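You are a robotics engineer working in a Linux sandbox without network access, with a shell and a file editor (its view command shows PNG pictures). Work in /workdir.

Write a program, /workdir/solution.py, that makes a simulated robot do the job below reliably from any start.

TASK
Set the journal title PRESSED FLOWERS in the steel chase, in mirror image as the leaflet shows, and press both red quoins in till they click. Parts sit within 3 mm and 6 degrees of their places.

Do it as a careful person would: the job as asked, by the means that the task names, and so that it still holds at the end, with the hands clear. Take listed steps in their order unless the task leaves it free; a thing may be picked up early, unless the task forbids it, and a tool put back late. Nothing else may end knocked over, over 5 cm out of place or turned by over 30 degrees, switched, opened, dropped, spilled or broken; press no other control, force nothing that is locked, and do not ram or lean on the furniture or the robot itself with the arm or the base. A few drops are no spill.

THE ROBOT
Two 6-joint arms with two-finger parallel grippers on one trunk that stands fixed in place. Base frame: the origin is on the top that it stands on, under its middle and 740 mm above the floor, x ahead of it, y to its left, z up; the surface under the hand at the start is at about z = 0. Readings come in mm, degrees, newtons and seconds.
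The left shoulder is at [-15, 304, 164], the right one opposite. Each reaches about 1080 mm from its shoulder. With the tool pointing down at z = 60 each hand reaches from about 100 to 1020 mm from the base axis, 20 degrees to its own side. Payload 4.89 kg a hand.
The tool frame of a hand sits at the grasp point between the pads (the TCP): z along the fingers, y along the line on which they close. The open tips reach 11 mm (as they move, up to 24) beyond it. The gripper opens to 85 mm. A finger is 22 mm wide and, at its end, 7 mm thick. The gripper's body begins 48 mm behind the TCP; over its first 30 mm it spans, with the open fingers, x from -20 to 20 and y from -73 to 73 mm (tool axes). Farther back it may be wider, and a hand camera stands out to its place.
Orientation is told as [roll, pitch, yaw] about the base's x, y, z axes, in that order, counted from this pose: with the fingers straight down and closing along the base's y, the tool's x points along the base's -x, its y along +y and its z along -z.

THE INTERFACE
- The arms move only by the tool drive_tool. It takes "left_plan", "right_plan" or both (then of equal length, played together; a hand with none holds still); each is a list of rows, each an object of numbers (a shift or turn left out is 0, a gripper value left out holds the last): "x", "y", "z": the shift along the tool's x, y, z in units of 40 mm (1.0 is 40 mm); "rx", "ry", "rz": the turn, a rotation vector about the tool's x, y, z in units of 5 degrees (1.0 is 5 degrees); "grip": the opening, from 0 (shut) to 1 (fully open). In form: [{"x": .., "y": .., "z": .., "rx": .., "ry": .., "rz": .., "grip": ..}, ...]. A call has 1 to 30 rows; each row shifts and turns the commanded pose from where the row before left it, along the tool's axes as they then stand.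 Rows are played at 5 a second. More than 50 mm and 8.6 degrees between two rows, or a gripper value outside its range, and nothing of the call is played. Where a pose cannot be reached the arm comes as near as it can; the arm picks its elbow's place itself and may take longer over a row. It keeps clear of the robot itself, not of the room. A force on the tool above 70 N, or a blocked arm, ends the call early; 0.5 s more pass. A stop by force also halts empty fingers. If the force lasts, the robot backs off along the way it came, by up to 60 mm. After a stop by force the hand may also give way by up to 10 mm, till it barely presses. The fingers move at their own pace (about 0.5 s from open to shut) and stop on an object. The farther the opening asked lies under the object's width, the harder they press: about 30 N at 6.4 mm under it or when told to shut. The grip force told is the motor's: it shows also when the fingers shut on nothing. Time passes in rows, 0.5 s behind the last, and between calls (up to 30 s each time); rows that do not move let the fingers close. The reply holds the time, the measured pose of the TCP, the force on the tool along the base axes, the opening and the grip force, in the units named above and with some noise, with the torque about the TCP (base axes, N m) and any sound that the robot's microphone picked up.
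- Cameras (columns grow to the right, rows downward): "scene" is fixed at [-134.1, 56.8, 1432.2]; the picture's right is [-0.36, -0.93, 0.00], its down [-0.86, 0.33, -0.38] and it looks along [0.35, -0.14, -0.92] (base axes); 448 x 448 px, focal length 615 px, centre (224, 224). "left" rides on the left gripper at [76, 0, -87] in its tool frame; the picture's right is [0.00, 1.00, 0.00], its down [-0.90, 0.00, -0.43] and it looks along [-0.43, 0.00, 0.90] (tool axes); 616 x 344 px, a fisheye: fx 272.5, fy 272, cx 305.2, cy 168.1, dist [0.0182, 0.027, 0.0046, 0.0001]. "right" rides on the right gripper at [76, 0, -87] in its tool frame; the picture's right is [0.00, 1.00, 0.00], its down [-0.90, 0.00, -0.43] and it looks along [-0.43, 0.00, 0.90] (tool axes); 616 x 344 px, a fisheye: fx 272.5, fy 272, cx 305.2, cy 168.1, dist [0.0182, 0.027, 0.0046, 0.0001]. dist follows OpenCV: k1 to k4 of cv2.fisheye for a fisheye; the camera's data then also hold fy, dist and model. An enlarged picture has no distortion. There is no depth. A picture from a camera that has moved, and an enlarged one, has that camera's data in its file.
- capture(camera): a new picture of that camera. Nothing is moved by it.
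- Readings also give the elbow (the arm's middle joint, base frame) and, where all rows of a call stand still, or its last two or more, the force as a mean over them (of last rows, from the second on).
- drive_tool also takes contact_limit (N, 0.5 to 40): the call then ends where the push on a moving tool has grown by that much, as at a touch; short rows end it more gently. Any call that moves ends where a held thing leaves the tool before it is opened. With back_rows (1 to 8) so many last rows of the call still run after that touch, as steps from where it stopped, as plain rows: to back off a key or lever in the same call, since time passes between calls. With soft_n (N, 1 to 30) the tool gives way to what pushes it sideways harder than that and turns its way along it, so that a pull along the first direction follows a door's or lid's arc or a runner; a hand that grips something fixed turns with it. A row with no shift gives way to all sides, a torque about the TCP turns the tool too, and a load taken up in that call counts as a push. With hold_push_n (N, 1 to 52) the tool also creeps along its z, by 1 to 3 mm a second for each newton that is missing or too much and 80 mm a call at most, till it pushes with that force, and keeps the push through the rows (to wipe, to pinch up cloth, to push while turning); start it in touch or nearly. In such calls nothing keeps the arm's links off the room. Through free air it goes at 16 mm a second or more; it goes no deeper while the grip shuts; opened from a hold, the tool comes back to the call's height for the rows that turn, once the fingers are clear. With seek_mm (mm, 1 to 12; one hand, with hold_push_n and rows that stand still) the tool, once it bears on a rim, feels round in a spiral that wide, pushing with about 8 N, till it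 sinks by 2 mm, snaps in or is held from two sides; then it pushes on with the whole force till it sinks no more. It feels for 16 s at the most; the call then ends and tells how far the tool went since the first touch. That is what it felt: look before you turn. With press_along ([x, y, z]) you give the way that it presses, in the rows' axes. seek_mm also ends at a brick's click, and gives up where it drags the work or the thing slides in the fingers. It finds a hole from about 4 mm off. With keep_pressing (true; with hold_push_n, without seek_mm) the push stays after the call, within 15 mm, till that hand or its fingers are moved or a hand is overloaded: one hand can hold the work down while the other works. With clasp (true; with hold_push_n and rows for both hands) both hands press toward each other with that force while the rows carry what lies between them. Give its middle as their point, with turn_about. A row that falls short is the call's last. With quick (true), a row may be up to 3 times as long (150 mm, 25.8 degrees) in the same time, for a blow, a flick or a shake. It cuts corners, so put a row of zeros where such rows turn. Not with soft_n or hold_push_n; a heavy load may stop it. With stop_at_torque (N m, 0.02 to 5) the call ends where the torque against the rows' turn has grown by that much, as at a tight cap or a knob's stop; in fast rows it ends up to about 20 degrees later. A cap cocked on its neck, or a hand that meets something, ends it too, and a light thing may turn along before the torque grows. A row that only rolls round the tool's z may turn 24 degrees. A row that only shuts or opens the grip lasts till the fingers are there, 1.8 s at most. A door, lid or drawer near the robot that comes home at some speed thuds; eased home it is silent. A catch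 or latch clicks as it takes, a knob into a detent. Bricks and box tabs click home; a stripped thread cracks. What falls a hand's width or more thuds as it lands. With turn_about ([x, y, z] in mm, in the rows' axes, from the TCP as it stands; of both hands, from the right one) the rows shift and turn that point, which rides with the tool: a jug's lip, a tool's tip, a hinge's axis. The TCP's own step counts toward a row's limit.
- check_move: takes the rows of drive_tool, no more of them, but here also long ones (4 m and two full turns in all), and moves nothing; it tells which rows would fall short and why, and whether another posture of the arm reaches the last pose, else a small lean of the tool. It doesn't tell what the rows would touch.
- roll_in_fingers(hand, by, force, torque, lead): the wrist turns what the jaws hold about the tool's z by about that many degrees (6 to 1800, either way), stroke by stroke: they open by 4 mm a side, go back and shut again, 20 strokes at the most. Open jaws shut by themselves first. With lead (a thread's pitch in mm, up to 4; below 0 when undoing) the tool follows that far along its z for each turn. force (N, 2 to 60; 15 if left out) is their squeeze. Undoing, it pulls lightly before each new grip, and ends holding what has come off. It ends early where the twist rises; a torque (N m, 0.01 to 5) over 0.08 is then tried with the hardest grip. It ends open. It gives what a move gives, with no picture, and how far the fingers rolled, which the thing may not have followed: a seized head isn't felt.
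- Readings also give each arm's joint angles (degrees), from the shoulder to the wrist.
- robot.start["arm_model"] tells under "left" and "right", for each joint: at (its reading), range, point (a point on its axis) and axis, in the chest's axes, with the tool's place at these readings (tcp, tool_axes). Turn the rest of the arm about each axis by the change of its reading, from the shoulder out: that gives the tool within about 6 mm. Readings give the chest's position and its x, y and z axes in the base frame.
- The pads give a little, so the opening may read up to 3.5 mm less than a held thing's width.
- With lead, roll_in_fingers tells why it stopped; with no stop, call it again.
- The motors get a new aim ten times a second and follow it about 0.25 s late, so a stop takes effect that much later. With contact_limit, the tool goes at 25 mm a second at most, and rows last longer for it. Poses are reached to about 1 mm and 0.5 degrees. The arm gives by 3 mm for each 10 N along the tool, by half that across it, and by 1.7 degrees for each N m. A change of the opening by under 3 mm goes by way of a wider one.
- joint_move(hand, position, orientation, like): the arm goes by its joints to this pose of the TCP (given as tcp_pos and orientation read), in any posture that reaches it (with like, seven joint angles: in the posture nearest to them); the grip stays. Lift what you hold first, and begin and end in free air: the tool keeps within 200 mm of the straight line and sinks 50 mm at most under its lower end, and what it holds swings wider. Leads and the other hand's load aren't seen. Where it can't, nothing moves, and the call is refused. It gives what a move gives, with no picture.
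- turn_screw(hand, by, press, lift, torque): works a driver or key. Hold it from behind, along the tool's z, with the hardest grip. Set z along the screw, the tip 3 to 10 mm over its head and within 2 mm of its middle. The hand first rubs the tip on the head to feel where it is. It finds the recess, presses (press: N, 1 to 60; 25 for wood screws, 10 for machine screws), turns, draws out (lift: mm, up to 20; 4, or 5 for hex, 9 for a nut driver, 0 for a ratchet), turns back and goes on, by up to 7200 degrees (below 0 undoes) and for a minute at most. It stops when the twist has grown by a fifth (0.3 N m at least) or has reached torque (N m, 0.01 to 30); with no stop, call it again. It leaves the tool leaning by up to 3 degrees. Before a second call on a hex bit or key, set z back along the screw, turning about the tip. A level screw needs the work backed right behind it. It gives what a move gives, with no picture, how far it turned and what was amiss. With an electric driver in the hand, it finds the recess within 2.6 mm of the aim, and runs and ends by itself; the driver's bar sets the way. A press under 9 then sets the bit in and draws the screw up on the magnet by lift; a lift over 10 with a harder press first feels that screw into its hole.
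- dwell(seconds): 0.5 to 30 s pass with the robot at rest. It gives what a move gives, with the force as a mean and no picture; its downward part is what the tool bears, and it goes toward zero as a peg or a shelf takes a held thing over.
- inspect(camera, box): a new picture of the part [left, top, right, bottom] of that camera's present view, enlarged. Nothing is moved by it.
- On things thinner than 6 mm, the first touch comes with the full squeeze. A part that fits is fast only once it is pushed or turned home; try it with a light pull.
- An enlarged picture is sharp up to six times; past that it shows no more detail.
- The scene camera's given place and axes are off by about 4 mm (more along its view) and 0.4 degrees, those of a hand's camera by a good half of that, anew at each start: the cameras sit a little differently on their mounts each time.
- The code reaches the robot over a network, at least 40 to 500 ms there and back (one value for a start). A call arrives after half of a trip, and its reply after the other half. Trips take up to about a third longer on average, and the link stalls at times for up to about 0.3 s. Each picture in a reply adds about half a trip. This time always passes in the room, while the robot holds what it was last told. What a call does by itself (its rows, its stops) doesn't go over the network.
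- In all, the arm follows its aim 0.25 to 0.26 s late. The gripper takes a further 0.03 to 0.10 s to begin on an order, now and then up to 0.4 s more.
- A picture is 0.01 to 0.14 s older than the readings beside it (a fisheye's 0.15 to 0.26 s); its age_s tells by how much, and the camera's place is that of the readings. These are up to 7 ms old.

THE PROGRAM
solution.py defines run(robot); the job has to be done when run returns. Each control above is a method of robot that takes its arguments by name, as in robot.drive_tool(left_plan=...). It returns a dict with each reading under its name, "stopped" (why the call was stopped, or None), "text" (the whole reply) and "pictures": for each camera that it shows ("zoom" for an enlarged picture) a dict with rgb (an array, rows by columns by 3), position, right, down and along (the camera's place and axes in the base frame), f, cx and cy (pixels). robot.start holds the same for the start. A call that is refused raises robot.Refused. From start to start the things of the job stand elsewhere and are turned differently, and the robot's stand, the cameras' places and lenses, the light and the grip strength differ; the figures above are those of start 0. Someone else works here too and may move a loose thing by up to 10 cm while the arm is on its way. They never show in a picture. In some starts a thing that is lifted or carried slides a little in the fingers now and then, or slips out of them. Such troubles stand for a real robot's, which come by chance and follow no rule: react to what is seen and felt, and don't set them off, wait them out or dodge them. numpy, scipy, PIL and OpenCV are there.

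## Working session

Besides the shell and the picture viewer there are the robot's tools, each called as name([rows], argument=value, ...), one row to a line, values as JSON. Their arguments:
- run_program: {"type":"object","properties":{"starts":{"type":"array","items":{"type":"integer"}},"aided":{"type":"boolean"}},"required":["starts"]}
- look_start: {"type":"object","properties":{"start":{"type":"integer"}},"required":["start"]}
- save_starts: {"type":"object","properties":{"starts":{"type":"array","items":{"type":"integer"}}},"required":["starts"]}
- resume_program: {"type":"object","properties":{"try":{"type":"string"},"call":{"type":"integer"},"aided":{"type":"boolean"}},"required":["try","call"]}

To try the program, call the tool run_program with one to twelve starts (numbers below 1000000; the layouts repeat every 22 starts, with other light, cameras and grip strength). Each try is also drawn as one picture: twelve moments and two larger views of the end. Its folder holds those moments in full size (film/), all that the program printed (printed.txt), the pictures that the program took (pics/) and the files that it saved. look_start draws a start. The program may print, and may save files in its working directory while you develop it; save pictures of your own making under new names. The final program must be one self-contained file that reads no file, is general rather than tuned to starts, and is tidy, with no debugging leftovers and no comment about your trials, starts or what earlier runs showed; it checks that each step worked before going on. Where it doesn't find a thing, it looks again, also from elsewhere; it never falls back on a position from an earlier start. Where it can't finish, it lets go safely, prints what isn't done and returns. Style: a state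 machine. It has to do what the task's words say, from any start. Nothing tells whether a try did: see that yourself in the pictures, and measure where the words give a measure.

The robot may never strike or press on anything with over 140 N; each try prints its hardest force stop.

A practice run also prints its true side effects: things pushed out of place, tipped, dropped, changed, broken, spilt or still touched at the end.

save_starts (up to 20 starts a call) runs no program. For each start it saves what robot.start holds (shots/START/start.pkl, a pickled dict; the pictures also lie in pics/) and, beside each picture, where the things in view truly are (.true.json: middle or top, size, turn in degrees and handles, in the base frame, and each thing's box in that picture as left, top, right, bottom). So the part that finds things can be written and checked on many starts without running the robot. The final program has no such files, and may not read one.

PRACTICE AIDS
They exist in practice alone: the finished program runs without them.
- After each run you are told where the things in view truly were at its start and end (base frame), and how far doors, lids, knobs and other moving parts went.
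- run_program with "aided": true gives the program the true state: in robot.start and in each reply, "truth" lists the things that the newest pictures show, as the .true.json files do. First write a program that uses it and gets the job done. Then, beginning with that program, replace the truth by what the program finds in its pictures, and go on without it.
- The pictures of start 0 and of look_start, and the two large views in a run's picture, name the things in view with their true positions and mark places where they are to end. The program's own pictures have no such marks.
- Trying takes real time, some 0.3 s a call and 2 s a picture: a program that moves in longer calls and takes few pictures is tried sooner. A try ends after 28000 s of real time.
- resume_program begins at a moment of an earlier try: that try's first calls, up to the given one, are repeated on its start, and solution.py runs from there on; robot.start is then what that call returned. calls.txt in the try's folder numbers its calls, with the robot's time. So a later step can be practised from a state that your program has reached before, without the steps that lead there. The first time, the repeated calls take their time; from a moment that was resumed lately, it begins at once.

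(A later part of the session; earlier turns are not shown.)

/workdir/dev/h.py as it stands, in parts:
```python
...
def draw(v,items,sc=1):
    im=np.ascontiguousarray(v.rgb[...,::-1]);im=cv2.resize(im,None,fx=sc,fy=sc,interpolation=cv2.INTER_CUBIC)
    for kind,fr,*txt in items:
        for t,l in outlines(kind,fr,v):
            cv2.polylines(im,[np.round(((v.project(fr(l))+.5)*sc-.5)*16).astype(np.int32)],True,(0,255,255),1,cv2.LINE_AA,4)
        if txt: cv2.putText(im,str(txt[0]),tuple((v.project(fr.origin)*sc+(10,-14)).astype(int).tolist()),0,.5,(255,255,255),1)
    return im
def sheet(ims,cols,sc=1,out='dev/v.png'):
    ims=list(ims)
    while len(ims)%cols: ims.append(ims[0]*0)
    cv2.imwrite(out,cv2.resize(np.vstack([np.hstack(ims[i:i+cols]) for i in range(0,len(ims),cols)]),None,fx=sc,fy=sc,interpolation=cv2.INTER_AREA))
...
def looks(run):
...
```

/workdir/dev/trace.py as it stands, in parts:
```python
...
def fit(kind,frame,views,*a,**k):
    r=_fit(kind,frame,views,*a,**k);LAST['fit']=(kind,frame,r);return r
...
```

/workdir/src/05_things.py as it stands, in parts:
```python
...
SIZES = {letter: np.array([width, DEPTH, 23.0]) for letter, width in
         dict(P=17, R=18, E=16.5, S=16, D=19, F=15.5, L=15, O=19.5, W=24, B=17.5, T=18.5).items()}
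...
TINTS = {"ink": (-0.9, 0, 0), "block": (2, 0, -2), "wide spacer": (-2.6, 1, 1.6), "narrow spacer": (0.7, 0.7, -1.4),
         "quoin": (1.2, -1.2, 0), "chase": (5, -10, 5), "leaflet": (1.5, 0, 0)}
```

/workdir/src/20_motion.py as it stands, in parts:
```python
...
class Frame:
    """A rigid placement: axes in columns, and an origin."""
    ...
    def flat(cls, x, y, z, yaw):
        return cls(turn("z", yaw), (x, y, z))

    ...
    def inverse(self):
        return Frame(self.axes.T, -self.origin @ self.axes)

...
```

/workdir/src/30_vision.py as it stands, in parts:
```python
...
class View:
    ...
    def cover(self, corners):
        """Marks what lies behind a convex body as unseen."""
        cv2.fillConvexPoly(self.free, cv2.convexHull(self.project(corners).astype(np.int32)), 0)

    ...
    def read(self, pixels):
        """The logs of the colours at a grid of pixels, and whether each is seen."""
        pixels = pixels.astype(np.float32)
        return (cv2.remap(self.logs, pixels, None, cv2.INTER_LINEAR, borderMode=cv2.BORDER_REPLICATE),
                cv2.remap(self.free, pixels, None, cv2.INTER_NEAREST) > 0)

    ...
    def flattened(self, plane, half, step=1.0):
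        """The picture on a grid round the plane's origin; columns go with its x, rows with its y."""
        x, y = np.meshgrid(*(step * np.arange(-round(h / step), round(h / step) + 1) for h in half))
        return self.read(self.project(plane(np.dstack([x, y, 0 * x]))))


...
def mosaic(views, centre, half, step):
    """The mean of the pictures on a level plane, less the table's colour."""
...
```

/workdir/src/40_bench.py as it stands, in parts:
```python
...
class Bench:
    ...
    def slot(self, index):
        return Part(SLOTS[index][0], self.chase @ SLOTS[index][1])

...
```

```bash
cd /workdir && cat dev/trace.py dev/h.py dev/sum.py dev/dev.sh dev/build.sh && ls runs && cut -c1-150 src/10_glyphs.py | head -12
```

```text
# ---- development only
import pickle, time, base64, zlib, copy
np.set_printoptions(precision=2,suppress=True,linewidth=200)
class Counted:
    def __init__(s,r): s.r=r;s.n=0;s.t=0;s.start=r.start;s.Refused=r.Refused
    def __getattr__(s,k):
        f=getattr(s.r,k)
        def g(**kw):
            s.n+=1;o=f(**kw);s.t=o.get('time',s.t) or s.t
            if k=='drive_tool':
                a='left' if 'left_plan' in kw else 'right'
                extra=[l for l in o['text'].split('\n') if l and not l.startswith(('left','right','chest','time','stopped'))]
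                keys=[q for q in o if not q.startswith(('left','right','chest','time','stopped','text','pictures','truth'))]
                st=str(o['stopped']).replace('the force on the tool changed by as much as was asked','touch')
                if o['stopped'] or extra or keys:
                    print(f"      #{s.n} {st.split(';')[0][:95]} pos {o[a+'_tcp_pos']} F {o[a+'_ft_force']} op {o[a+'_opening']} {extra or ''} {keys or ''}",st if 'click' in st else '')
            return o
        return g
def traced(name,f):
    def g(*a,**k):
        r=f(*a,**k)
        if name=='find_in_hand':
            d=a[2].tool.inverse()@r.frame;e=a[2].tool.inverse()@a[1]
            print(f'      held s{r.support:.2f} d{d.origin-e.origin} rot{Rotation.from_matrix(d.axes@e.axes.T).as_rotvec(degrees=True)}')
        return r
    return g
find_in_hand=traced('find_in_hand',find_in_hand)
_fit=fit;LAST={}
def fit(kind,frame,views,*a,**k):
    r=_fit(kind,frame,views,*a,**k);LAST['fit']=(kind,frame,r);return r
_look=Arm.look;LOOKS=[]
def look(self,point,radius):
    v=_look(self,point,radius);c=copy.copy(v);c.arm=self.name;c.logs=np.round(np.exp(v.logs)-4).astype(np.uint8);c.free=None;c.opening=self.opening
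    LOOKS.append((self.robot.n,STATE[0],c.__dict__));return v
Arm.look=look;STATE=[None]
def snapshot(job):
    keep=job.robot,job.views;job.robot=None;job.views=[]
    for a in job.arms: a.robot=None
    def plain(o,seen={}):
        return o
    import sys
    mod=sys.modules.setdefault('sol',type(sys)('sol'))
    for c in (Job,Arm,Bench,Part,Plan,Frame): c.__module__='sol';setattr(mod,c.__name__,c)
    b=pickle.dumps(job);job.robot,job.views=keep
    for a in job.arms: a.robot=job.robot
    return b
def run(robot):
    robot=Counted(robot);job=Job(robot);state=job.rise;snaps={}
    if 'RESUME' in globals():
        snapshot(job);name,blob,robot.n=pickle.loads(zlib.decompress(base64.b64decode(RESUME)));job=pickle.loads(blob);job.robot=robot
        for a in job.arms: a.robot=robot;a.read(robot.start)
        state=getattr(job,name)
    t0=time.time()
    if 'HOOK' in globals(): HOOK(job)
    try:
        while state:
            n=state.__name__;STATE[0]=n;snaps[robot.n]=(n,snapshot(job),robot.n);b=job.bench;f=b.filled;c0=robot.n;cpu=time.process_time()
            if n in('choose',) and b.filled>=globals().get('UNTIL',99): break
            state=state();x=''
            if n=='calibrate': x=f'{b.chase.origin} {b.chase.yaw:.2f} '+' '.join(f"{p.kind[:4]}{'' if p.upright else '*'}" for p in b.loose)
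            if n in('choose','line_up') and job.plan and state and state.__name__ in('approach','pick'):
                p=job.plan;x=f'{p.part.kind} {p.part.frame.origin} s{p.part.support:.2f} {p.arm.name} {np.round(p.pick[0][3:])} op{p.opening}'+(f' via {p.spot.origin}' if p.spot else '')
            if n=='verify': x='NONE' if job.part is None else f'{job.part.kind} s{job.part.support:.2f} d{(b.slot(f).frame.inverse()@job.part.frame).origin}'
            if n=='aim':
                k,f0,(f1,s)=LAST['fit'];d=f0.inverse()@f1;x=f'{k} s{s:.2f} d{d.origin} {d.yaw:.2f}'
            if n in('lower','close_up'): x=f'off {b.chase.axes.T@(job.arm.pose[:3]-job.plan.put[0][:3])} F{b.chase.axes.T@job.arm.force}'
            if n=='examine': x=' '.join(f"{p.kind[:4]}{'' if p.upright else '*'}:{p.sides_seen}" for p in b.loose if p.sides_seen is not None)
            print(f'[{f}] #{c0} {robot.t:.0f}s {n} {x}'+(f' cpu{time.process_time()-cpu:.0f}' if time.process_time()-cpu>4 else ''))
    except (Stuck,robot.Refused) as e:
        job.give_up(e)
    finally:
        print('END filled',job.bench.filled,'pressed',job.pressed,f'real {time.time()-t0:.0f}s')
        pickle.dump(snaps,open('snaps.pkl','wb'))
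        for l in LOOKS:
            for k in ('tool','lens'): l[2][k]=(l[2][k].axes,l[2][k].origin)
            l[2]['logs']=cv2.imencode('.png',l[2]['logs'])[1]
        pickle.dump(LOOKS,open('looks.pkl','wb'))
import pickle,glob,sys,time
exec(''.join(open(f).read() for f in sorted(glob.glob('/workdir/src/*.py'))))
np.set_printoptions(precision=2,suppress=True,linewidth=160)
class Fake:
    def __init__(s,n): s.name=n;s.mount=Frame(np.eye(3),np.zeros(3));s.opening=85
def load(f,opening=85):
    log,truth=pickle.load(open(f+'/look.pkl','rb'))
    arms={n:Fake(n) for n in ('left','right')};V=[]
    for e in log:
        tag,a,pose,p=e[:4]
        arms[a].pose=pose;arms[a].opening=e[4] if len(e)>4 else opening;v=View(p,arms[a]);v.tag=tag;v.rgb=p['rgb'];V.append(v)
    for a in arms.values():
        S=[v for v in V if v.arm is a and v.tag=='survey']
        if S: a.table=table_colour(S)
    return arms,V,truth
RUNS=['runs/008_start7']+sorted(glob.glob('runs/010_*'))
def draw(v,items,sc=1):
    im=np.ascontiguousarray(v.rgb[...,::-1]);im=cv2.resize(im,None,fx=sc,fy=sc,interpolation=cv2.INTER_CUBIC)
    for kind,fr,*txt in items:
        for t,l in outlines(kind,fr,v):
            cv2.polylines(im,[np.round(((v.project(fr(l))+.5)*sc-.5)*16).astype(np.int32)],True,(0,255,255),1,cv2.LINE_AA,4)
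        if txt: cv2.putText(im,str(txt[0]),tuple((v.project(fr.origin)*sc+(10,-14)).astype(int).tolist()),0,.5,(255,255,255),1)
    return im
def sheet(ims,cols,sc=1,out='dev/v.png'):
    ims=list(ims)
    while len(ims)%cols: ims.append(ims[0]*0)
    cv2.imwrite(out,cv2.resize(np.vstack([np.hstack(ims[i:i+cols]) for i in range(0,len(ims),cols)]),None,fx=sc,fy=sc,interpolation=cv2.INTER_AREA))
def snaps(run):
    mod=sys.modules.setdefault('sol',type(sys)('sol'))
    for c in (Job,Arm,Bench,Part,Plan,Frame): setattr(mod,c.__name__,c)
    S=pickle.load(open(run+'/snaps.pkl','rb'))
    return {k:(v[0],pickle.loads(v[1])) for k,v in S.items()}
def looks(run):
    S=snaps(run);out=[]
    for n,state,d in pickle.load(open(run+'/looks.pkl','rb')):
        k=max(k for k in S if k<n);job=S[k][1];last=S[max(S)][1]
        arm=[a for a in last.arms if a.name==d['arm']][0]
        v=View.__new__(View);v.arm=arm;v.tool=Frame(*d['tool']);v.lens=Frame(*d['lens']);v.focal=d['focal'];v.centre=d['centre']
        v.rgb=cv2.imdecode(d['logs'],1);v.logs=np.log(v.rgb.astype(np.float32)+4);v.free=np.ones(v.logs.shape[:2],np.uint8)
        balls=hand_balls(d['opening'])
        for side in (-1,1):
            finger=balls[(side*balls[:,1]>0)&(balls[:,2]>-40)]
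            v.cover(v.tool(np.vstack([finger[:,:3]+finger[:,3:]*w for w in np.vstack([np.eye(3),-np.eye(3)])])))
        v.n=n;v.state=state;v.job=job;v.opening=d['opening'];out.append(v)
    return out
# usage: sum.py runs...  compact digest of unusual events
import sys,re,collections
for r in sys.argv[1:]:
    L=open(r+'/printed.txt').read().split('\n');print('==',r)
    c=collections.Counter();out=[];per=collections.OrderedDict()
    for l in L:
        m=re.match(r'\[(\d+)\] #(\d+) (\d+)s (\w+)(.*)',l)
        if m: per.setdefault(int(m[1]),[]).append((m[4],m[2],m[5]))
        elif 'sank' in l: c['seek']+=1
        elif re.search('click|thud|Not done|END|Error|Trace|left the|gave up|above 70|blocked',l): out.append(l.strip()[:170])
    for f,S in per.items():
        names=[s[0] for s in S if s[0] not in('rise','survey','calibrate')]
        norm='choose approach line_up pick carry aim lower close_up release verify'.split()
        if [n for n in names if n!='close_up']!=[n for n in norm if n!='close_up']:
            t=' '.join(names).replace('choose approach line_up pick carry put_down','RELAY').replace('choose approach line_up pick carry aim lower close_up release verify','SET').replace('choose approach line_up pick carry aim lower release verify','SET')
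            print(f' [{f}] #{S[0][1]}',t[:400])
    print(' ',dict(c),*out,sep='\n  ')
#!/bin/bash
cd /workdir; echo "$1" > dev/opt.py; cat dev/trace.py dev/opt.py > dev/x.py; dev/build.sh dev/x.py
#!/bin/bash
cd /workdir; cat src/*.py "$@" > solution.py; python3 -c "import ast;ast.parse(open('solution.py').read())"
002_start1
004_start7
005_start7
006_start7
007_start11
008_start7
009_start7
010_start16
010_start36
010_start37
010_start39
010_start8
010_start9
011_start8
012_start37
012_start8
013_start7
014_start0
014_start7
015_start0
016_start0
017_start0
018_start7
019_start12
019_start17
019_start3
019_start8
020_start7
021_start7
022_start7

# The faces of the type, seen from above, in tenths of a mm: the outline of the ink, then its holes.
GLYPHS = {
    "P": "-50,94 -63,82 -69,72 -72,61 -73,33 -71,20 -66,5 -56,-8 -39,-19 -20,-22 10,-22 12,-24 12,-86 8,-89 -15,-92 "
         "-16,-103 71,-104 71,-92 55,-89 52,-86 52,87 56,90 73,93 74,103 72,104 -10,104 -34,100 / -8,87 10,88 12,85 "
         "12,-4 10,-6 -5,-6 -20,0 -28,12 -32,26 -33,51 -29,70 -21,81",
    "R": "78,104 7,105 -9,104 -29,97 -38,91 -44,84 -50,72 -54,49 -53,29 -49,15 -45,6 -37,-4 -25,-12 -62,-86 -66,-89 "
         "-79,-93 -79,-104 -34,-104 -32,-103 9,-15 25,-16 26,-45 26,-87 8,-93 8,-103 77,-104 77,-93 63,-90 60,-87 "
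         "60,85 62,89 79,93 / -2,86 14,88 25,88 26,86 26,6 24,1 6,1 -5,4 -13,11 -18,22 -21,44 -20,64 -15,78 -9,83",
    "E": "-60,104 -60,52 -59,51 -50,53 -47,83 -45,85 -27,87 14,87 15,85 15,13 14,11 -24,10 -26,13 -30,33 -39,33 "
         "-39,-29 -31,-30 -29,-28 -26,-10 -24,-7 13,-7 15,-9 15,-85 14,-87 2,-88 -52,-85 -55,-80 -60,-47 -69,-46 "
         "-70,-54 -69,-102 -68,-104 -42,-104 70,-104 70,-93 55,-90 51,-87 51,86 56,90 70,92 71,103",
```

```bash
cd /workdir && ls runs/019_start8 | head -20; python3 dev/sum.py runs/019_* | cut -c1-220 | head -120
```

```text
calls.txt
film
film.png
looks.pkl
pics
printed.txt
snaps.pkl
solution.py
== runs/019_start12
 [7] #201 RELAY SET
 [8] #240 RELAY SET
 [10] #300 RELAY SET
 [15] #423 choose approach line_up pick carry aim divert carry put_down SET
 [17] #486 choose examine RELAY choose approach line_up pick carry aim divert carry put_down choose examine RELAY RELAY SET
 [18] #580 choose press press review
 
  {'seek': 2}
  END filled 18 pressed 2 real 1304s
== runs/019_start17
 [0] #0 SET SET
 [8] #274 RELAY SET
 [9] #317 RELAY SET
 [12] #406 RELAY SET
 [13] #445 RELAY SET
 [14] #486 SET SET
 [15] #533 RELAY SET
 [18] #613 choose press press review
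 
  {'seek': 6}
  END filled 18 pressed 2 real 1332s
== runs/019_start3
 [2] #96 choose approach search SET
 [8] #226 RELAY SET
 [10] #286 RELAY SET
 [12] #348 RELAY SET
 [14] #408 choose approach line_up approach line_up approach line_up approach line_up approach line_up approach line_up approach line_up pick carry put_down SET
 [15] #465 SET choose search choose approach search choose examine choose approach search choose approach search choose approach search choose approach search choose approach search choose approach search choose examine 
 
  {'seek': 1}
  Not done: too many attempts to find a way to the narrow spacer
  END filled 15 pressed 0 real 2927s
== runs/019_start8
 [6] #179 choose approach search SET
 [9] #247 RELAY SET
 [12] #331 RELAY SET
 [14] #389 choose examine RELAY choose examine RELAY choose approach line_up pick carry lose search SET line_up pick carry aim lower close_up release verify
 [15] #490 choose examine SET choose examine choose approach search choose approach search choose examine choose approach search choose approach search choose approach search choose approach line_up pick lose search choo
 [17] #897 RELAY SET
 [18] #931 choose press press review
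 
  {'seek': 4}
  #450 stopped in row 20 (right hand): the held thing left the tool pos [265.9, -53.0, 77.5] F [0.9, 0.7, 0.7] op 0.0 []
  END filled 18 pressed 2 real 2934s
```

```bash
cd /workdir && cat > dev/t10.py <<'E'
exec(open('dev/h.py').read())
ims=[]
for run,ns in (('019_start3',[486]),('019_start8',[515]),('019_start17',[87,511])):
    L=looks('runs/'+run)
    for v in L:
        if v.state=='verify' and any(abs(v.n-n)<3 for n in ns):
            b=v.job.bench;s=b.slot(b.filled)
            fits=[fit(s.kind, s.frame @ Frame.flat(-short, 0, 0, 0), [v]) for short in (0, 3, 6)]
            print(run,v.n,s.kind,[(round(f[1],2),(s.frame.inverse()@f[0]).origin) for f in fits],v.rgb.shape)
            ims.append(draw(v,[(s.kind,s.frame)]))
sheet(ims,2,1)
E
python3 dev/t10.py
```

```text
019_start3 487 narrow spacer [(np.float64(0.34), array([0.06, 0.87, 0.  ])), (np.float64(0.25), array([-4.48,  0.81,  0.  ])), (np.float64(0.25), array([-8.95,  0.76,  0.  ]))] (616, 616, 3)
019_start8 516 narrow spacer [(np.float64(0.38), array([-0.7 , -0.35,  0.  ])), (np.float64(0.38), array([-0.7 , -0.36,  0.  ])), (np.float64(0.34), array([-8.07, -0.5 ,  0.  ]))] (616, 616, 3)
019_start17 88 P [(np.float64(0.37), array([1.91, 0.26, 0.  ])), (np.float64(0.13), array([-3.77,  0.11,  0.  ])), (np.float64(0.12), array([-5.12,  0.51,  0.  ]))] (616, 616, 3)
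019_start17 512 S [(np.float64(0.22), array([1.31, 0.2 , 0.  ])), (np.float64(0.17), array([-2.26,  0.18,  0.  ])), (np.float64(0.14), array([-6.4 ,  0.18,  0.  ]))] (616, 616, 3)
```

View /workdir/dev/v.png

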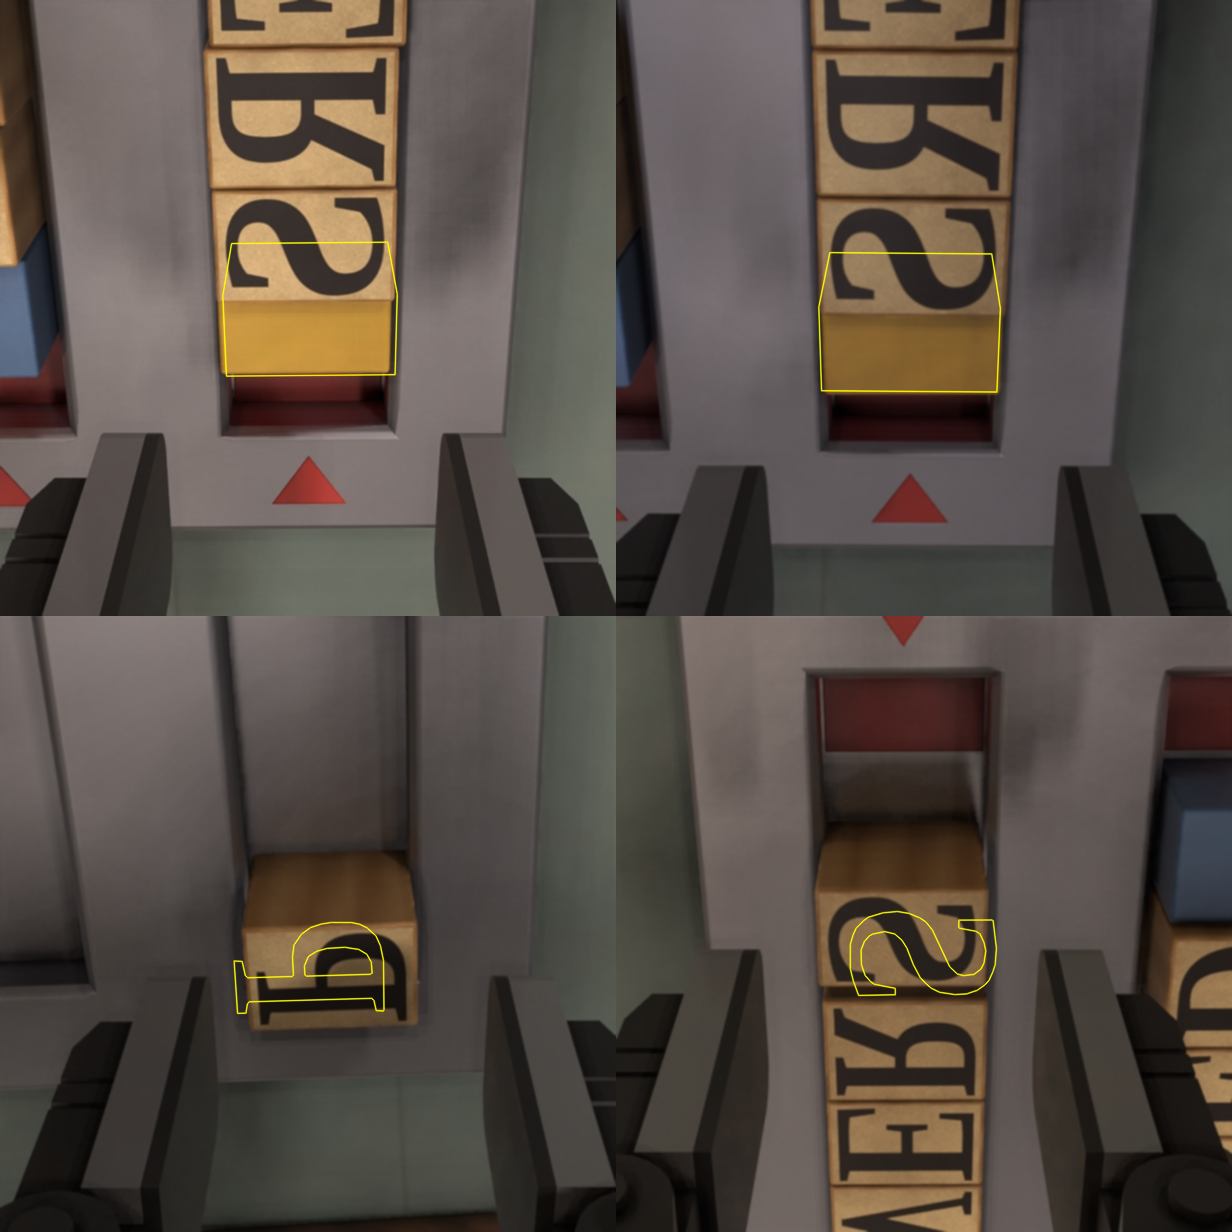

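```bash
cd /workdir && grep -n -A22 '^\[0\] #.* choose' runs/019_start17/printed.txt | cut -c1-200 | head -50; echo ...; grep -A32 '^\[14\] #486' runs/019_start17/printed.txt | cut -c1-200 | head -50; grep -E ' aim |verify' runs/019_start17/printed.txt | cut -c1-120
```

```text
4:[0] #63 68s choose P [438.34  78.21  11.5 ] s0.87 left [  0.   0. 111.] op36.0
5-[0] #63 81s approach 
6-[0] #66 81s line_up P [438.08  79.59  11.5 ] s0.92 left [  0.   0. 112.] op36.0
7-[0] #66 90s pick 
8-      held s0.98 d[ 0.14 -1.43 -0.69] rot[ 0.01  0.84 -1.37]
9-[0] #73 93s carry 
10-[0] #77 93s aim chase s0.95 d[ 0.43 -0.37  0.  ] 0.09
11-      #82 stopped in row 5 (left hand): touch pos [311.5, -29.9, 47.6] F [0.5, -0.3, 0.1] op 24.2 []
12-[0] #78 116s lower off [3.28 2.11 0.27] F[-0.02  0.69  6.52]
13-[0] #83 118s close_up off [4.03 3.44 0.27] F[ 0.79 -4.77  4.2 ]
14-[0] #85 120s release 
15-[0] #87 120s verify NONE
16:[0] #88 120s choose P [309.13 -19.02  15.5 ] s0.85 left [ 0.  0. 88.] op36.0
17-[0] #88 122s approach 
18-[0] #91 122s line_up P [309.41 -19.4   15.5 ] s0.90 left [ 0.  0. 88.] op36.0
19-[0] #91 132s pick 
20-      held s0.97 d[ 0.12 -1.26 -0.88] rot[-0.    0.04  0.48]
21-[0] #98 133s carry 
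22-[0] #101 133s aim chase s0.95 d[1.9  1.92 0.  ] 0.51
23-      #105 stopped in row 8 (left hand): touch pos [308.8, -27.7, 39.6] F [0.1, -0.4, 0.0] op 23.9 []
24-[0] #102 138s lower off [-0.2  -0.12  0.48] F[-0.4  -0.11  0.  ]
25-[0] #105 141s close_up off [3.1  0.08 0.98] F[ 0.44 -1.39 -0.9 ]
26-[0] #107 143s release 
27-[0] #109 143s verify P s0.98 d[0.51 0.3  0.  ]
28-[1] #110 143s choose R [ 226.34 -107.88   11.5 ] s0.93 left [0. 0. 4.] op36.0
29-[1] #110 147s approach 
30-[1] #113 147s line_up R [ 227.1  -108.15   11.5 ] s0.91 left [0. 0. 5.] op36.0
31-[1] #113 154s pick 
32-      held s0.99 d[ 0.59 -0.86 -0.2 ] rot[-0.   -0.32 -0.01]
33-[1] #118 158s carry 
34-[1] #121 158s aim chase s0.92 d[-0.11  0.02  0.  ] -0.05
35-      #125 stopped in row 10 (left hand): touch pos [307.9, -44.4, 39.7] F [0.9, 1.1, 0.4] op 24.0 []
36-[1] #122 163s lower off [-0.52  0.1   0.08] F[ 1.13 -0.86  0.4 ]
37-[1] #125 166s close_up off [3.87 0.55 0.88] F[-0.14 -1.91 -0.6 ]
38-[1] #127 169s release 
...
[14] #486 608s choose S [442.66 -42.71  11.5 ] s0.90 right [  0.   0. -24.] op36.0
[14] #486 612s approach 
[14] #489 612s line_up S [443.45 -42.58  11.5 ] s0.92 right [  0.   0. -25.] op36.0
[14] #489 621s pick 
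      held s0.98 d[ 1.38 -0.35 -0.6 ] rot[ 0.   -0.05  0.13]
[14] #496 625s carry 
[14] #499 625s aim chase s0.87 d[-0.07 -0.11  0.  ] 0.01
      #506 stopped in row 6 (right hand): touch pos [356.4, -135.6, 46.9] F [0.1, 0.4, -0.2] op 24.1 []
[14] #500 650s lower off [-0.59 -3.21 -0.01] F[-0.1   1.02  6.68]
      #509 stopped in row 8 (right hand): touch pos [359.2, -134.8, 39.8] F [0.0, -0.3, 0.6] op 24.1 []
[14] #507 653s close_up off [ 0.72 -3.36  0.09] F[-0.3  -0.01  0.6 ]
[14] #509 656s release 
[14] #511 656s verify NONE
[14] #512 656s choose S [ 360.01 -130.1    15.5 ] s0.81 right [ 0.  0. 88.] op36.0
[14] #512 658s approach 
[14] #515 658s line_up S [ 359.77 -129.96   15.5 ] s0.82 right [ 0.  0. 88.] op36.0
[14] #515 668s pick 
      held s0.97 d[ 0.25 -1.26  0.38] rot[ 0.   -0.09 -0.28]
[14] #521 669s carry 
[14] #524 669s aim chase s0.84 d[-0.43 -2.81  0.  ] 0.27
      #528 stopped in row 9 (right hand): touch pos [358.8, -135.9, 40.6] F [1.1, 0.2, 1.0] op 24.1 []
[14] #525 674s lower off [0.78 0.23 0.42] F[ 0.24 -1.09  1.  ]
[14] #528 677s close_up off [2.97 0.4  1.42] F[-0.92 -2.53  0.6 ]
[14] #530 680s release 
[14] #532 680s verify S s0.97 d[0.18 0.33 0.  ]
[15] #533 680s choose narrow spacer [ 219.02 -296.1    16.  ] s0.88 right [ 0. 12. 68.] op24.5 via [ 250. -280.   10.]
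[15] #533 683s approach 
[15] #537 683s line_up narrow spacer [ 219.88 -296.19   16.  ] s0.64 right [-0. 12. 68.] op24.5 via [ 250. -280.   10.]
[15] #537 692s pick 
      held s0.70 d[ 2.11 -1.38 -3.8 ] rot[ 0.08 -3.13 -1.36]
[15] #543 693s carry 
      #548 stopped in row 10 (right hand): touch pos [253.2, -274.8, 38.5] F [0.5, 1.1, -0.2] op 12.3 []
[15] #546 700s put_down 
[15] #552 700s choose narrow spacer [ 252.1  -279.55   16.  ] s0.69 right [  0.   0. -31.] op36.0
[0] #77 93s aim chase s0.95 d[ 0.43 -0.37  0.  ] 0.09
[0] #87 120s verify NONE
[0] #101 133s aim chase s0.95 d[1.9  1.92 0.  ] 0.51
[0] #109 143s verify P s0.98 d[0.51 0.3  0.  ]
[1] #121 158s aim chase s0.92 d[-0.11  0.02  0.  ] -0.05
[1] #129 169s verify R s0.98 d[0.72 0.48 0.  ]
[2] #144 186s aim chase s0.86 d[-0.43  0.24  0.  ] 0.04
[2] #154 200s verify E s0.94 d[-0.31 -0.39  0.  ]
[3] #171 222s aim chase s0.87 d[-0.15  0.16  0.  ] -0.26
[3] #182 237s verify S s0.97 d[-0.17 -0.23  0.  ]
[4] #195 252s aim chase s0.86 d[-0.26 -0.2   0.  ] 0.04
[4] #205 272s verify S s0.97 d[ 1.54 -0.5   0.  ]
[5] #217 286s aim chase s0.82 d[ 2.52 -1.08  0.  ] -0.19
[5] #226 297s verify E s0.98 d[-1.26  0.46  0.  ]
[6] #240 311s aim chase s0.78 d[-0.21 -0.28  0.  ] 0.02
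[6] #251 324s verify D s0.98 d[0.21 0.2  0.  ]
[7] #264 336s aim chase s0.79 d[-0.08  0.13  0.  ] -0.01
[7] #273 348s verify wide spacer s0.58 d[-0.75 -0.02  0.  ]
[8] #305 384s aim chase s0.83 d[-0.16  0.13  0.  ] -0.03
[8] #316 400s verify F s0.96 d[0.47 0.32 0.  ]
[9] #348 441s aim chase s0.74 d[0.22 0.22 0.  ] 0.09
[9] #357 452s verify L s0.96 d[-0.85  0.08  0.  ]
[10] #369 466s aim chase s0.82 d[-0.31  0.11  0.  ] -0.03
[10] #378 477s verify O s0.96 d[-0.31 -0.34  0.  ]
[11] #393 492s aim chase s0.86 d[ 0.05 -0.17  0.  ] 0.00
[11] #405 507s verify W s0.98 d[-0.14 -0.49  0.  ]
[12] #434 541s aim chase s0.88 d[-0.13  0.17  0.  ] -0.06
[12] #444 556s verify E s0.98 d[-0.33 -0.12  0.  ]
[13] #476 596s aim chase s0.79 d[ 0.43 -0.43  0.  ] 0.05
[13] #485 608s verify R s0.98 d[ 0.41 -0.5   0.  ]
[14] #499 625s aim chase s0.87 d[-0.07 -0.11  0.  ] 0.01
[14] #511 656s verify NONE
[14] #524 669s aim chase s0.84 d[-0.43 -2.81  0.  ] 0.27
[14] #532 680s verify S s0.97 d[0.18 0.33 0.  ]
[15] #563 714s aim chase s0.90 d[-0.54  0.22  0.  ] 0.03
[15] #572 726s verify narrow spacer s0.40 d[-1.02 -0.11  0.  ]
[16] #584 739s aim chase s0.89 d[ 0.24 -0.08  0.  ] -0.06
[16] #591 748s verify quoin s1.00 d[0. 0. 0.]
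[17] #603 762s aim chase s0.84 d[0.14 0.04 0.  ] 0.02
[17] #612 773s verify quoin s1.00 d[0. 0. 0.]
```

```bash
cd /workdir && grep -A24 '^\[14\] #408' runs/019_start3/printed.txt | cut -c1-160 | head -30; grep -A75 '^\[17\] #486' runs/019_start12/printed.txt | cut -c1-160 | head -70
```

```text
[14] #408 528s choose S [110.76 -61.08  11.5 ] s0.96 right [-0. 24. 31.] op28.0 via [ 190.  -140.    11.5]
[14] #408 531s approach 
[14] #411 531s line_up S [111.01 -60.97  11.5 ] s0.93 right [  0. -12. 120.] op36.0 via [ 190.  -140.    11.5]
[14] #411 536s approach 
[14] #414 536s line_up S [110.82 -60.53  11.5 ] s0.74 right [ 0. 24. 30.] op28.0 via [ 190.  -140.    11.5]
[14] #414 540s approach 
[14] #417 540s line_up S [110.7  -61.59  11.5 ] s0.93 right [  0. -12. 120.] op36.0 via [ 190.  -140.    11.5]
[14] #417 544s approach 
[14] #420 544s line_up S [110.22 -61.05  11.5 ] s0.74 right [ 0. 24. 30.] op28.0 via [ 190.  -140.    11.5]
[14] #420 548s approach 
[14] #423 548s line_up S [110.66 -61.63  11.5 ] s0.93 right [  0. -12. 120.] op36.0 via [ 190.  -140.    11.5]
[14] #423 552s approach 
[14] #426 552s line_up S [110.06 -60.84  11.5 ] s0.74 right [ 0. 24. 30.] op28.0 via [ 190.  -140.    11.5]
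[14] #426 556s approach 
[14] #429 556s line_up S [111.01 -60.45  11.5 ] s0.92 right [ 0. 24. 30.] op28.0 via [ 190.  -140.    11.5]
[14] #429 566s pick 
      held s0.94 d[ 1.29  0.01 -0.42] rot[-0.01  0.34 -0.14]
[14] #436 568s carry 
      #442 stopped in row 6 (right hand): touch pos [200.4, -135.8, 33.3] F [-0.1, 0.0, 0.2] op 16.0 []
[14] #439 577s put_down 
[14] #446 577s choose S [ 190.65 -141.49   11.5 ] s0.93 right [  0.   0. -61.] op36.0
[14] #446 581s approach 
[14] #449 581s line_up S [ 190.89 -141.7    11.5 ] s0.90 right [  0.   0. -61.] op36.0
[14] #449 587s pick 
      held s0.97 d[ 0.08 -0.96  1.24] rot[-0.   -0.71 -0.18]
[14] #453 592s carry 
[17] #486 650s choose 
[17] #486 654s examine quoi*:1
[17] #489 654s choose quoin [ 322.49 -378.57    6.8 ] s0.68 right [ 0.  0. 62.] op36.0 via [ 350.  -320.     6.8]
[17] #489 658s approach 
[17] #492 658s line_up quoin [ 322.49 -378.57    6.8 ] s0.68 right [ 0.  0. 62.] op36.0 via [ 350.  -320.     6.8]
[17] #492 666s pick 
[17] #497 667s carry 
      #501 stopped in row 11 (right hand): touch pos [350.2, -319.7, 36.5] F [-0.2, -0.4, 0.6] op 24.2 []
[17] #499 674s put_down 
[17] #505 674s choose quoin [ 347.92 -322.96   10.9 ] s0.71 right [ 0.  0. 60.] op36.0
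[17] #505 676s approach 
[17] #508 676s line_up quoin [ 347.77 -322.9    10.9 ] s0.71 right [ 0.  0. 60.] op36.0
[17] #508 684s pick 
      held s0.67 d[ 3.87  0.61 -7.13] rot[0.   3.85 0.3 ]
[17] #513 687s carry 
[17] #516 687s aim chase s0.85 d[0.04 0.32 0.  ] 0.03
[17] #517 687s divert 
      held s0.65 d[-4.69  0.73  7.01] rot[-0.04 11.29  0.02]
[17] #517 691s carry 
      #523 stopped in row 5 (right hand): touch pos [208.8, -225.8, 35.1] F [0.1, 0.3, 1.1] op 24.2 []
[17] #520 700s put_down 
[17] #527 700s choose 
[17] #527 707s examine quoi*:1
[17] #530 707s choose quoin [ 209.79 -238.37   16.9 ] s0.83 right [ 0. 45. 92.] op36.0 via [ 210.  -260.     6.8]
[17] #530 711s approach 
[17] #533 711s line_up quoin [ 209.79 -238.37   16.9 ] s0.83 right [ 0. 45. 92.] op36.0 via [ 210.  -260.     6.8]
[17] #533 718s pick 
[17] #537 725s carry 
      #542 stopped in row 9 (right hand): touch pos [217.5, -245.1, 43.4] F [-1.0, 0.2, 1.6] op 24.0 []
[17] #540 732s put_down 
[17] #546 732s choose quoin [ 209.18 -262.04   16.9 ] s0.50 right [ -0.  12. -25.] op25.6 via [ 210.  -240.    10.9]
[17] #546 736s approach 
[17] #549 736s line_up quoin [ 207.38 -262.27   16.9 ] s0.65 right [  0.  12. -27.] op25.6 via [ 210.  -240.    10.9]
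[17] #549 743s pick 
      held s0.64 d[ 1.59  1.39 -2.57] rot[-0.02  2.43  1.2 ]
[17] #553 744s carry 
      #558 stopped in row 10 (right hand): touch pos [214.3, -244.6, 41.4] F [-0.1, 0.4, 0.8] op 13.7 []
[17] #556 751s put_down 
[17] #562 751s choose quoin [ 210.76 -241.81   16.9 ] s0.70 right [   0.    0. -119.] op36.0
[17] #562 755s approach 
[17] #565 755s line_up quoin [ 211.84 -242.02   16.9 ] s0.85 right [   0.    0. -119.] op36.0
[17] #565 762s pick 
      held s0.83 d[-2.88  1.56  1.81] rot[-0.04  1.07  0.1 ]
[17] #569 766s carry 
[17] #572 766s aim chase s0.83 d[-0.28  0.15  0.  ] -0.00
      #577 stopped in row 9 (right hand): touch pos [191.9, 34.4, 39.5] F [1.5, 0.3, -2.7] op 24.3 []
[17] #573 772s lower off [ 0.64 -0.2  -1.73] F[ 1.48  0.4  -2.7 ]
[17] #577 775s release 
[17] #579 775s verify quoin s1.00 d[0. 0. 0.]
[18] #580 775s choose 
      touch -0.36299323813334894
      push 10 -0.6629932381333461 [-1.38 -2.67  9.65] []
      push 20 -0.6629932381333461 [-1.27 -4.59 19.27] []
      push 30 -0.9629932381333504 [-2.89 -7.32 29.46] []
      push 45 -1.0629932381333447 [-5.45 -8.24 43.86] []
      #592 stopped in row 2 (right hand): touch pos [201.0, 87.0, 48.9] F [-2.5, -1.0, 6.9] op 0.0 []
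      touch -0.8629932381333489
[18] #580 794s press 
      #599 stopped in row 9 (right hand): touch pos [196.1, 35.6, 49.0] F [-0.2, 0.1, 0.1] op 0.0 []
      touch -0.7629932381333475
      push 10 -0.7629932381333475 [-1.56 -2.39  9.4 ] []
      push 20 -0.8629932381333489 [-3.27 -4.78 19.07] []
      push 30 -0.9629932381333504 [-4.59 -7.16 29.37] []
      push 45 -0.9629932381333504 [ -6.83 -10.72  43.7 ] []
      #604 stopped in row 2 (right hand): the force on the tool passed its limit at 70 N (the readings are pos [196.8, 36.8, 48.9] F [-0.9, -1.0, 3.8] op 0.0 []
      #605 stopped in row 2 (right hand): touch pos [196.8, 36.8, 48.9] F [0.2, -0.1, 0.8] op 0.0 []
      touch -0.8629932381333489
[18] #593 813s press 
       P (np.float64(0.98), array([ 0.42, -0.14,  0.  ]))
       R (np.float64(0.98), array([ 0.32, -0.13,  0.  ]))
```

```bash
cd /workdir && cat > dev/t10.py <<'E'
exec(open('dev/h.py').read())
ims=[]
for run in ('019_start12','019_start3','019_start8','019_start17'):
    L=looks('runs/'+run);V=[v for v in L if v.state=='survey']
    centre=np.array([290.,0,0]);p=mosaic(V,centre,(260,560),2)
    im=np.clip(np.exp(p)*90,0,255).astype(np.uint8)[...,::-1].copy()
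    b=L[-1].job.bench
    for s in b.bare_spots: cv2.circle(im,(int((s[0]-290)/2+130),int(s[1]/2+280)),1,(0,255,255),-1)
    ims.append(cv2.resize(np.ascontiguousarray(im.transpose(1,0,2)[::-1,::-1]),None,fx=1.4,fy=1.4))
sheet(ims,2,1)
E
python3 dev/t10.py
```

```text
(no output)
```

View /workdir/dev/v.png

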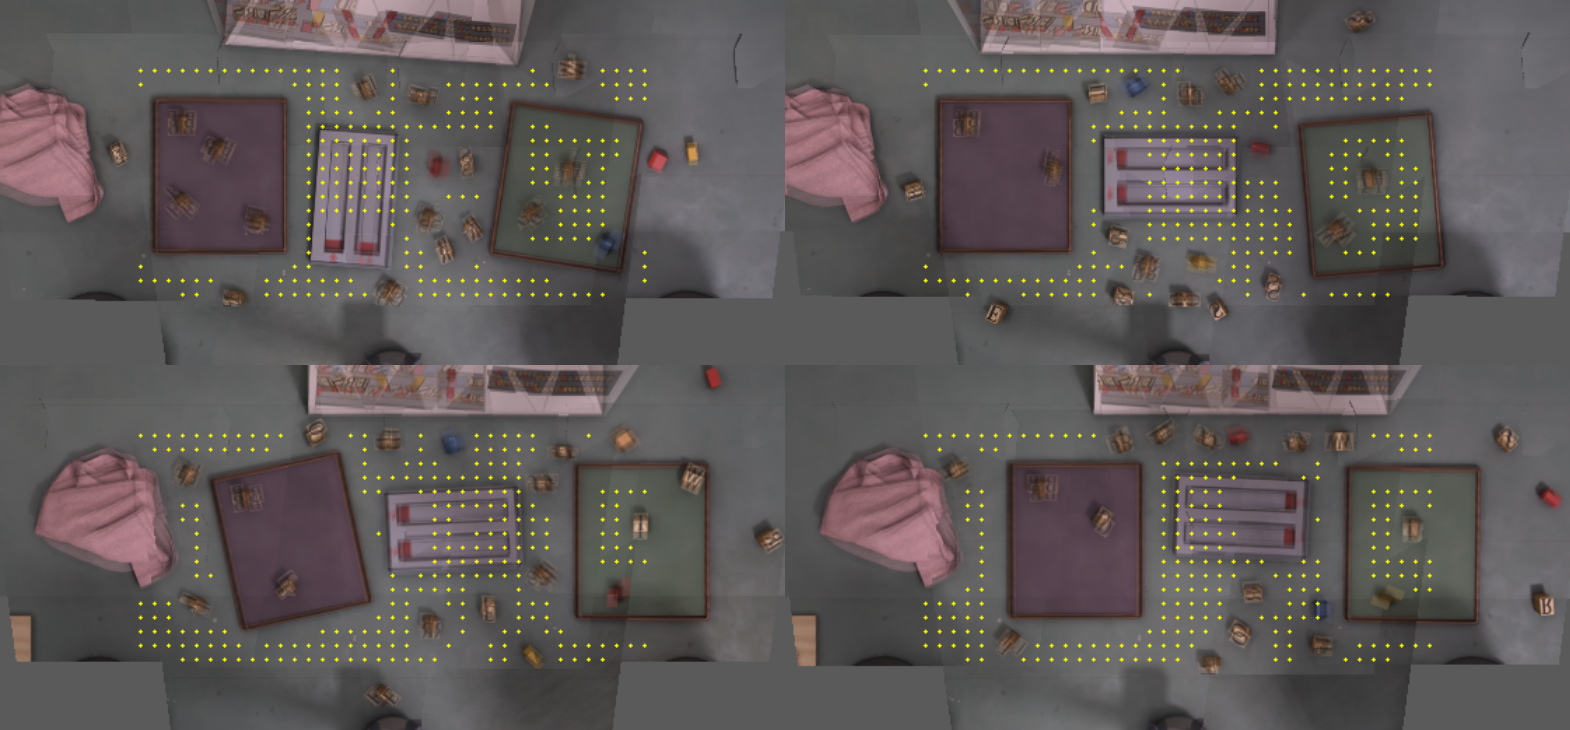

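```bash
cd /workdir && grep -h -i "heard" runs/02[0-2]_*/printed.txt | cut -c1-200; cat > dev/t10.py <<'E'
exec(open('dev/h.py').read())
import copy
def top(slot,view):
    size=SIZES[slot.kind]
    logs,_=view.flattened(slot.frame@Frame.flat(0,0,size[2]/2+(2 if slot.kind=='quoin' else 0),0),size[:2]/2-3)
    t=(1,-1.5,0.5) if slot.kind=='quoin' else TINTS[slot.kind]
    return np.percentile((logs-view.arm.table)@t,20)
for run in sorted(glob.glob('runs/014_*')+glob.glob('runs/019_*')+glob.glob('runs/02*')):
    try: L=looks(run)
    except Exception as e: print(run,e);continue
    for v in L:
        b=v.job.bench
        if v.state=='review':
            b.chase=fit('chase',b.chase,[v])[0]
            print(run,'review',[round(top(b.slot(i),v),2) for i in (7,15,16,17)])
        if v.state!='verify': continue
        for i in (b.filled,b.filled+1):
            if i not in (7,15): continue
            s=b.slot(i);w=copy.copy(v);w.free=v.free.copy();w.cover(b.slot(i-1).corners)
            fits=[fit(s.kind, s.frame @ Frame.flat(-short, 0, 0, 0), [w]) for short in (0, 3, 6)]
            f=max(fits,key=lambda f:f[1])
            print(run,v.n,s.kind,'there' if i==b.filled else 'EMPTY',[round(float(f[1]),2) for f in fits],(s.frame.inverse()@f[0]).origin,'top %.2f'%top(s,v))
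E
python3 dev/t10.py
```

```text
      #82 stopped in row 9 (left hand): touch pos [274.8, 86.3, 39.8] F [-1.7, 0.6, -2.2] op 24.0 ['heard: snap'] ['heard'] 
runs/014_start0 342 wide spacer EMPTY [0.32, 0.31, 0.17] [-1.37  0.25  0.  ] top -1.49
runs/014_start0 365 wide spacer there [0.68, 0.67, 0.31] [-1.73 -0.29  0.  ] top 0.42
runs/014_start0 793 narrow spacer EMPTY [0.0, 0.08, 0.12] [-2.87  0.11  0.  ] top 0.46
runs/014_start0 815 narrow spacer there [0.75, 0.75, 0.25] [-0.75 -0.56  0.  ] top 0.77
runs/014_start7 322 wide spacer EMPTY [0.27, 0.29, 0.14] [-3.17 -0.82  0.  ] top -2.49
runs/014_start7 369 wide spacer there [0.94, 0.94, 0.49] [0.26 0.56 0.  ] top 0.93
runs/014_start7 664 narrow spacer EMPTY [0.05, 0.08, 0.11] [-12.21   0.71   0.  ] top 0.71
runs/014_start7 688 narrow spacer there [0.78, 0.78, 0.46] [-2.45 -0.44  0.  ] top 1.28
runs/019_start12 201 wide spacer EMPTY [0.41, 0.41, 0.21] [-1.29 -0.53  0.  ] top -1.45
runs/019_start12 240 wide spacer there [0.74, 0.74, 0.3] [-0.79  0.06  0.  ] top 0.81
runs/019_start12 423 narrow spacer EMPTY [0.0, 0.14, 0.14] [-7.58 -0.58  0.  ] top 0.64
runs/019_start12 468 narrow spacer there [0.94, 0.94, 0.26] [-0.01 -0.2   0.  ] top 1.37
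runs/019_start12 review [np.float64(0.75), np.float64(1.0), np.float64(0.98), np.float64(0.76)]
runs/019_start17 252 wide spacer EMPTY [0.42, 0.42, 0.15] [-1.18  0.1   0.  ] top -1.68
runs/019_start17 274 wide spacer there [0.61, 0.61, 0.31] [-1.17 -0.1   0.  ] top 0.58
runs/019_start17 512 narrow spacer EMPTY [0.14, 0.15, 0.15] [-7.88 -1.98  0.  ] top 0.79
runs/019_start17 533 narrow spacer EMPTY [0.01, 0.15, 0.16] [-7.95  0.77  0.  ] top 0.76
runs/019_start17 573 narrow spacer there [0.87, 0.71, 0.36] [-1.05 -0.05  0.  ] top 1.35
runs/019_start17 review [np.float64(0.7), np.float64(1.02), np.float64(0.91), np.float64(0.85)]
runs/019_start3 207 wide spacer EMPTY [0.39, 0.39, 0.17] [-1.32  0.02  0.  ] top -1.58
runs/019_start3 226 wide spacer there [0.93, 0.93, 0.44] [0.05 0.29 0.  ] top 0.76
runs/019_start3 465 narrow spacer EMPTY [0.54, 0.44, 0.49] [-2.89 -0.92  0.  ] top 0.40
runs/019_start3 487 narrow spacer there [0.8, 0.56, 0.37] [0.05 0.76 0.  ] top 1.17
runs/019_start8 205 wide spacer EMPTY [0.36, 0.36, 0.15] [-1.41  0.53  0.  ] top -1.52
runs/019_start8 227 wide spacer there [0.77, 0.77, 0.36] [-1.25  0.1   0.  ] top 0.77
runs/019_start8 474 narrow spacer EMPTY [0.19, 0.23, 0.42] [-8.2  -0.96  0.  ] top 0.42
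runs/019_start8 490 narrow spacer EMPTY [0.0, 0.44, 0.39] [-6.54 -0.7   0.  ] top 0.41
runs/019_start8 516 narrow spacer there [0.89, 0.89, 0.49] [-0.71 -0.38  0.  ] top 1.11
runs/019_start8 878 narrow spacer there [0.92, 0.92, 0.26] [-0.36  0.27  0.  ] top 1.30
runs/019_start8 review [np.float64(0.66), np.float64(1.09), np.float64(0.84), np.float64(0.83)]
runs/020_start7 [Errno 2] No such file or directory: 'runs/020_start7/snaps.pkl'
runs/021_start7 [Errno 2] No such file or directory: 'runs/021_start7/snaps.pkl'
runs/022_start7 review [np.float64(-1.8), np.float64(-0.05), np.float64(0.15), np.float64(1.01)]
```

```bash
cd /workdir && cat > dev/t10.py <<'E'
exec(open('dev/h.py').read())
H={"quoin": (1,-1.5,0.5), "narrow spacer": (-1,2,-1), "wide spacer": (-2.6,1,1.6)}
def top(slot,view):
    size=SIZES[slot.kind]
    logs,_=view.flattened(slot.frame@Frame.flat(0,0,size[2]/2+1,0),size[:2]/2-3)
    return round(float(np.percentile((logs-view.arm.table)@H[slot.kind],25)),2)
R={}
for run in sorted(glob.glob('runs/014_*')+glob.glob('runs/019_*')+glob.glob('runs/022*')):
    L=looks(run)
    for v in L:
        b=v.job.bench
        if v.state=='review':
            b.chase=fit('chase',b.chase,[v])[0]
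            print(run,'review',[top(b.slot(i),v) for i in (7,15,16,17)])
        if v.state=='calibrate' and v.n>50:
            b=L[-1].job.bench
            for i in (7,15,16,17): R.setdefault((b.slot(i).kind,'calib'),[]).append(top(b.slot(i),v))
        if v.state!='verify': continue
        for i in (b.filled,b.filled+1):
            if i not in (7,15,16,17): continue
            s=b.slot(i)
            R.setdefault((s.kind,'there' if i==b.filled else 'EMPTY'),[]).append(top(s,v))
for k in sorted(R): print(k,R[k])
E
python3 dev/t10.py
```

```text
runs/019_start12 review [0.75, 0.24, 0.98, 0.77]
runs/019_start17 review [0.71, 0.27, 0.91, 0.85]
runs/019_start8 review [0.66, 0.32, 0.84, 0.84]
runs/022_start7 review [-0.67, -0.78, 0.2, 1.01]
('narrow spacer', 'EMPTY') [-0.19, -0.09, -0.11, -0.04, -0.06, -0.93, -0.84, -0.84]
('narrow spacer', 'calib') [-0.84, -0.63, -0.71, -0.7, -0.7, -0.81, -0.84, -0.22, -0.22, -0.22, -0.24, -0.21, -0.2, -0.21, -0.68, -0.7, -0.84, -0.87, -0.85, -0.84, -0.76, -0.84, -0.89, -0.92]
('narrow spacer', 'there') [0.1, 0.4, 0.47, 0.42, 0.35, 0.28, 0.4]
('quoin', 'EMPTY') [0.2, 0.09, 0.16, 0.11, -0.0, 0.18, 0.18, 0.2, 0.16, 0.16, 0.0]
('quoin', 'calib') [0.16, 0.26, 0.38, 0.51, 0.31, 0.48, 0.29, 0.27, 0.27, 0.21, 0.27, 0.22, 0.28, 0.25, 0.76, 0.72, 0.72, 0.73, 0.74, 0.73, 0.94, 0.71, 0.7, 0.65, 0.73, 0.66, 0.73, 0.66, 0.3, 0.24, 0.29, 0.22, 0.37, 0.48, 0.16, 0.15, 0.15, 0.15, 0.16, 0.15, 0.2, 0.2, 0.17, 0.17, 0.17, 0.16, 0.19, 0.17]
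('quoin', 'there') [0.51, 0.53, 0.99, 0.93, 1.03, 0.75, 1.04, 1.0, 0.97]
('wide spacer', 'EMPTY') [-1.49, -2.47, -1.47, -1.7, -1.61, -1.53]
('wide spacer', 'calib') [-0.26, -0.09, -0.16, -0.29, -0.2, -0.34, -0.28, -0.08, -0.07, -0.07, -0.17, -0.05, -0.03, -0.03, -0.22, -0.27, -0.3, -1.87, -2.02, -1.76, -0.51, -0.53, -1.01, -0.78]
('wide spacer', 'there') [0.42, 0.93, 0.81, 0.58, 0.76, 0.78]
```

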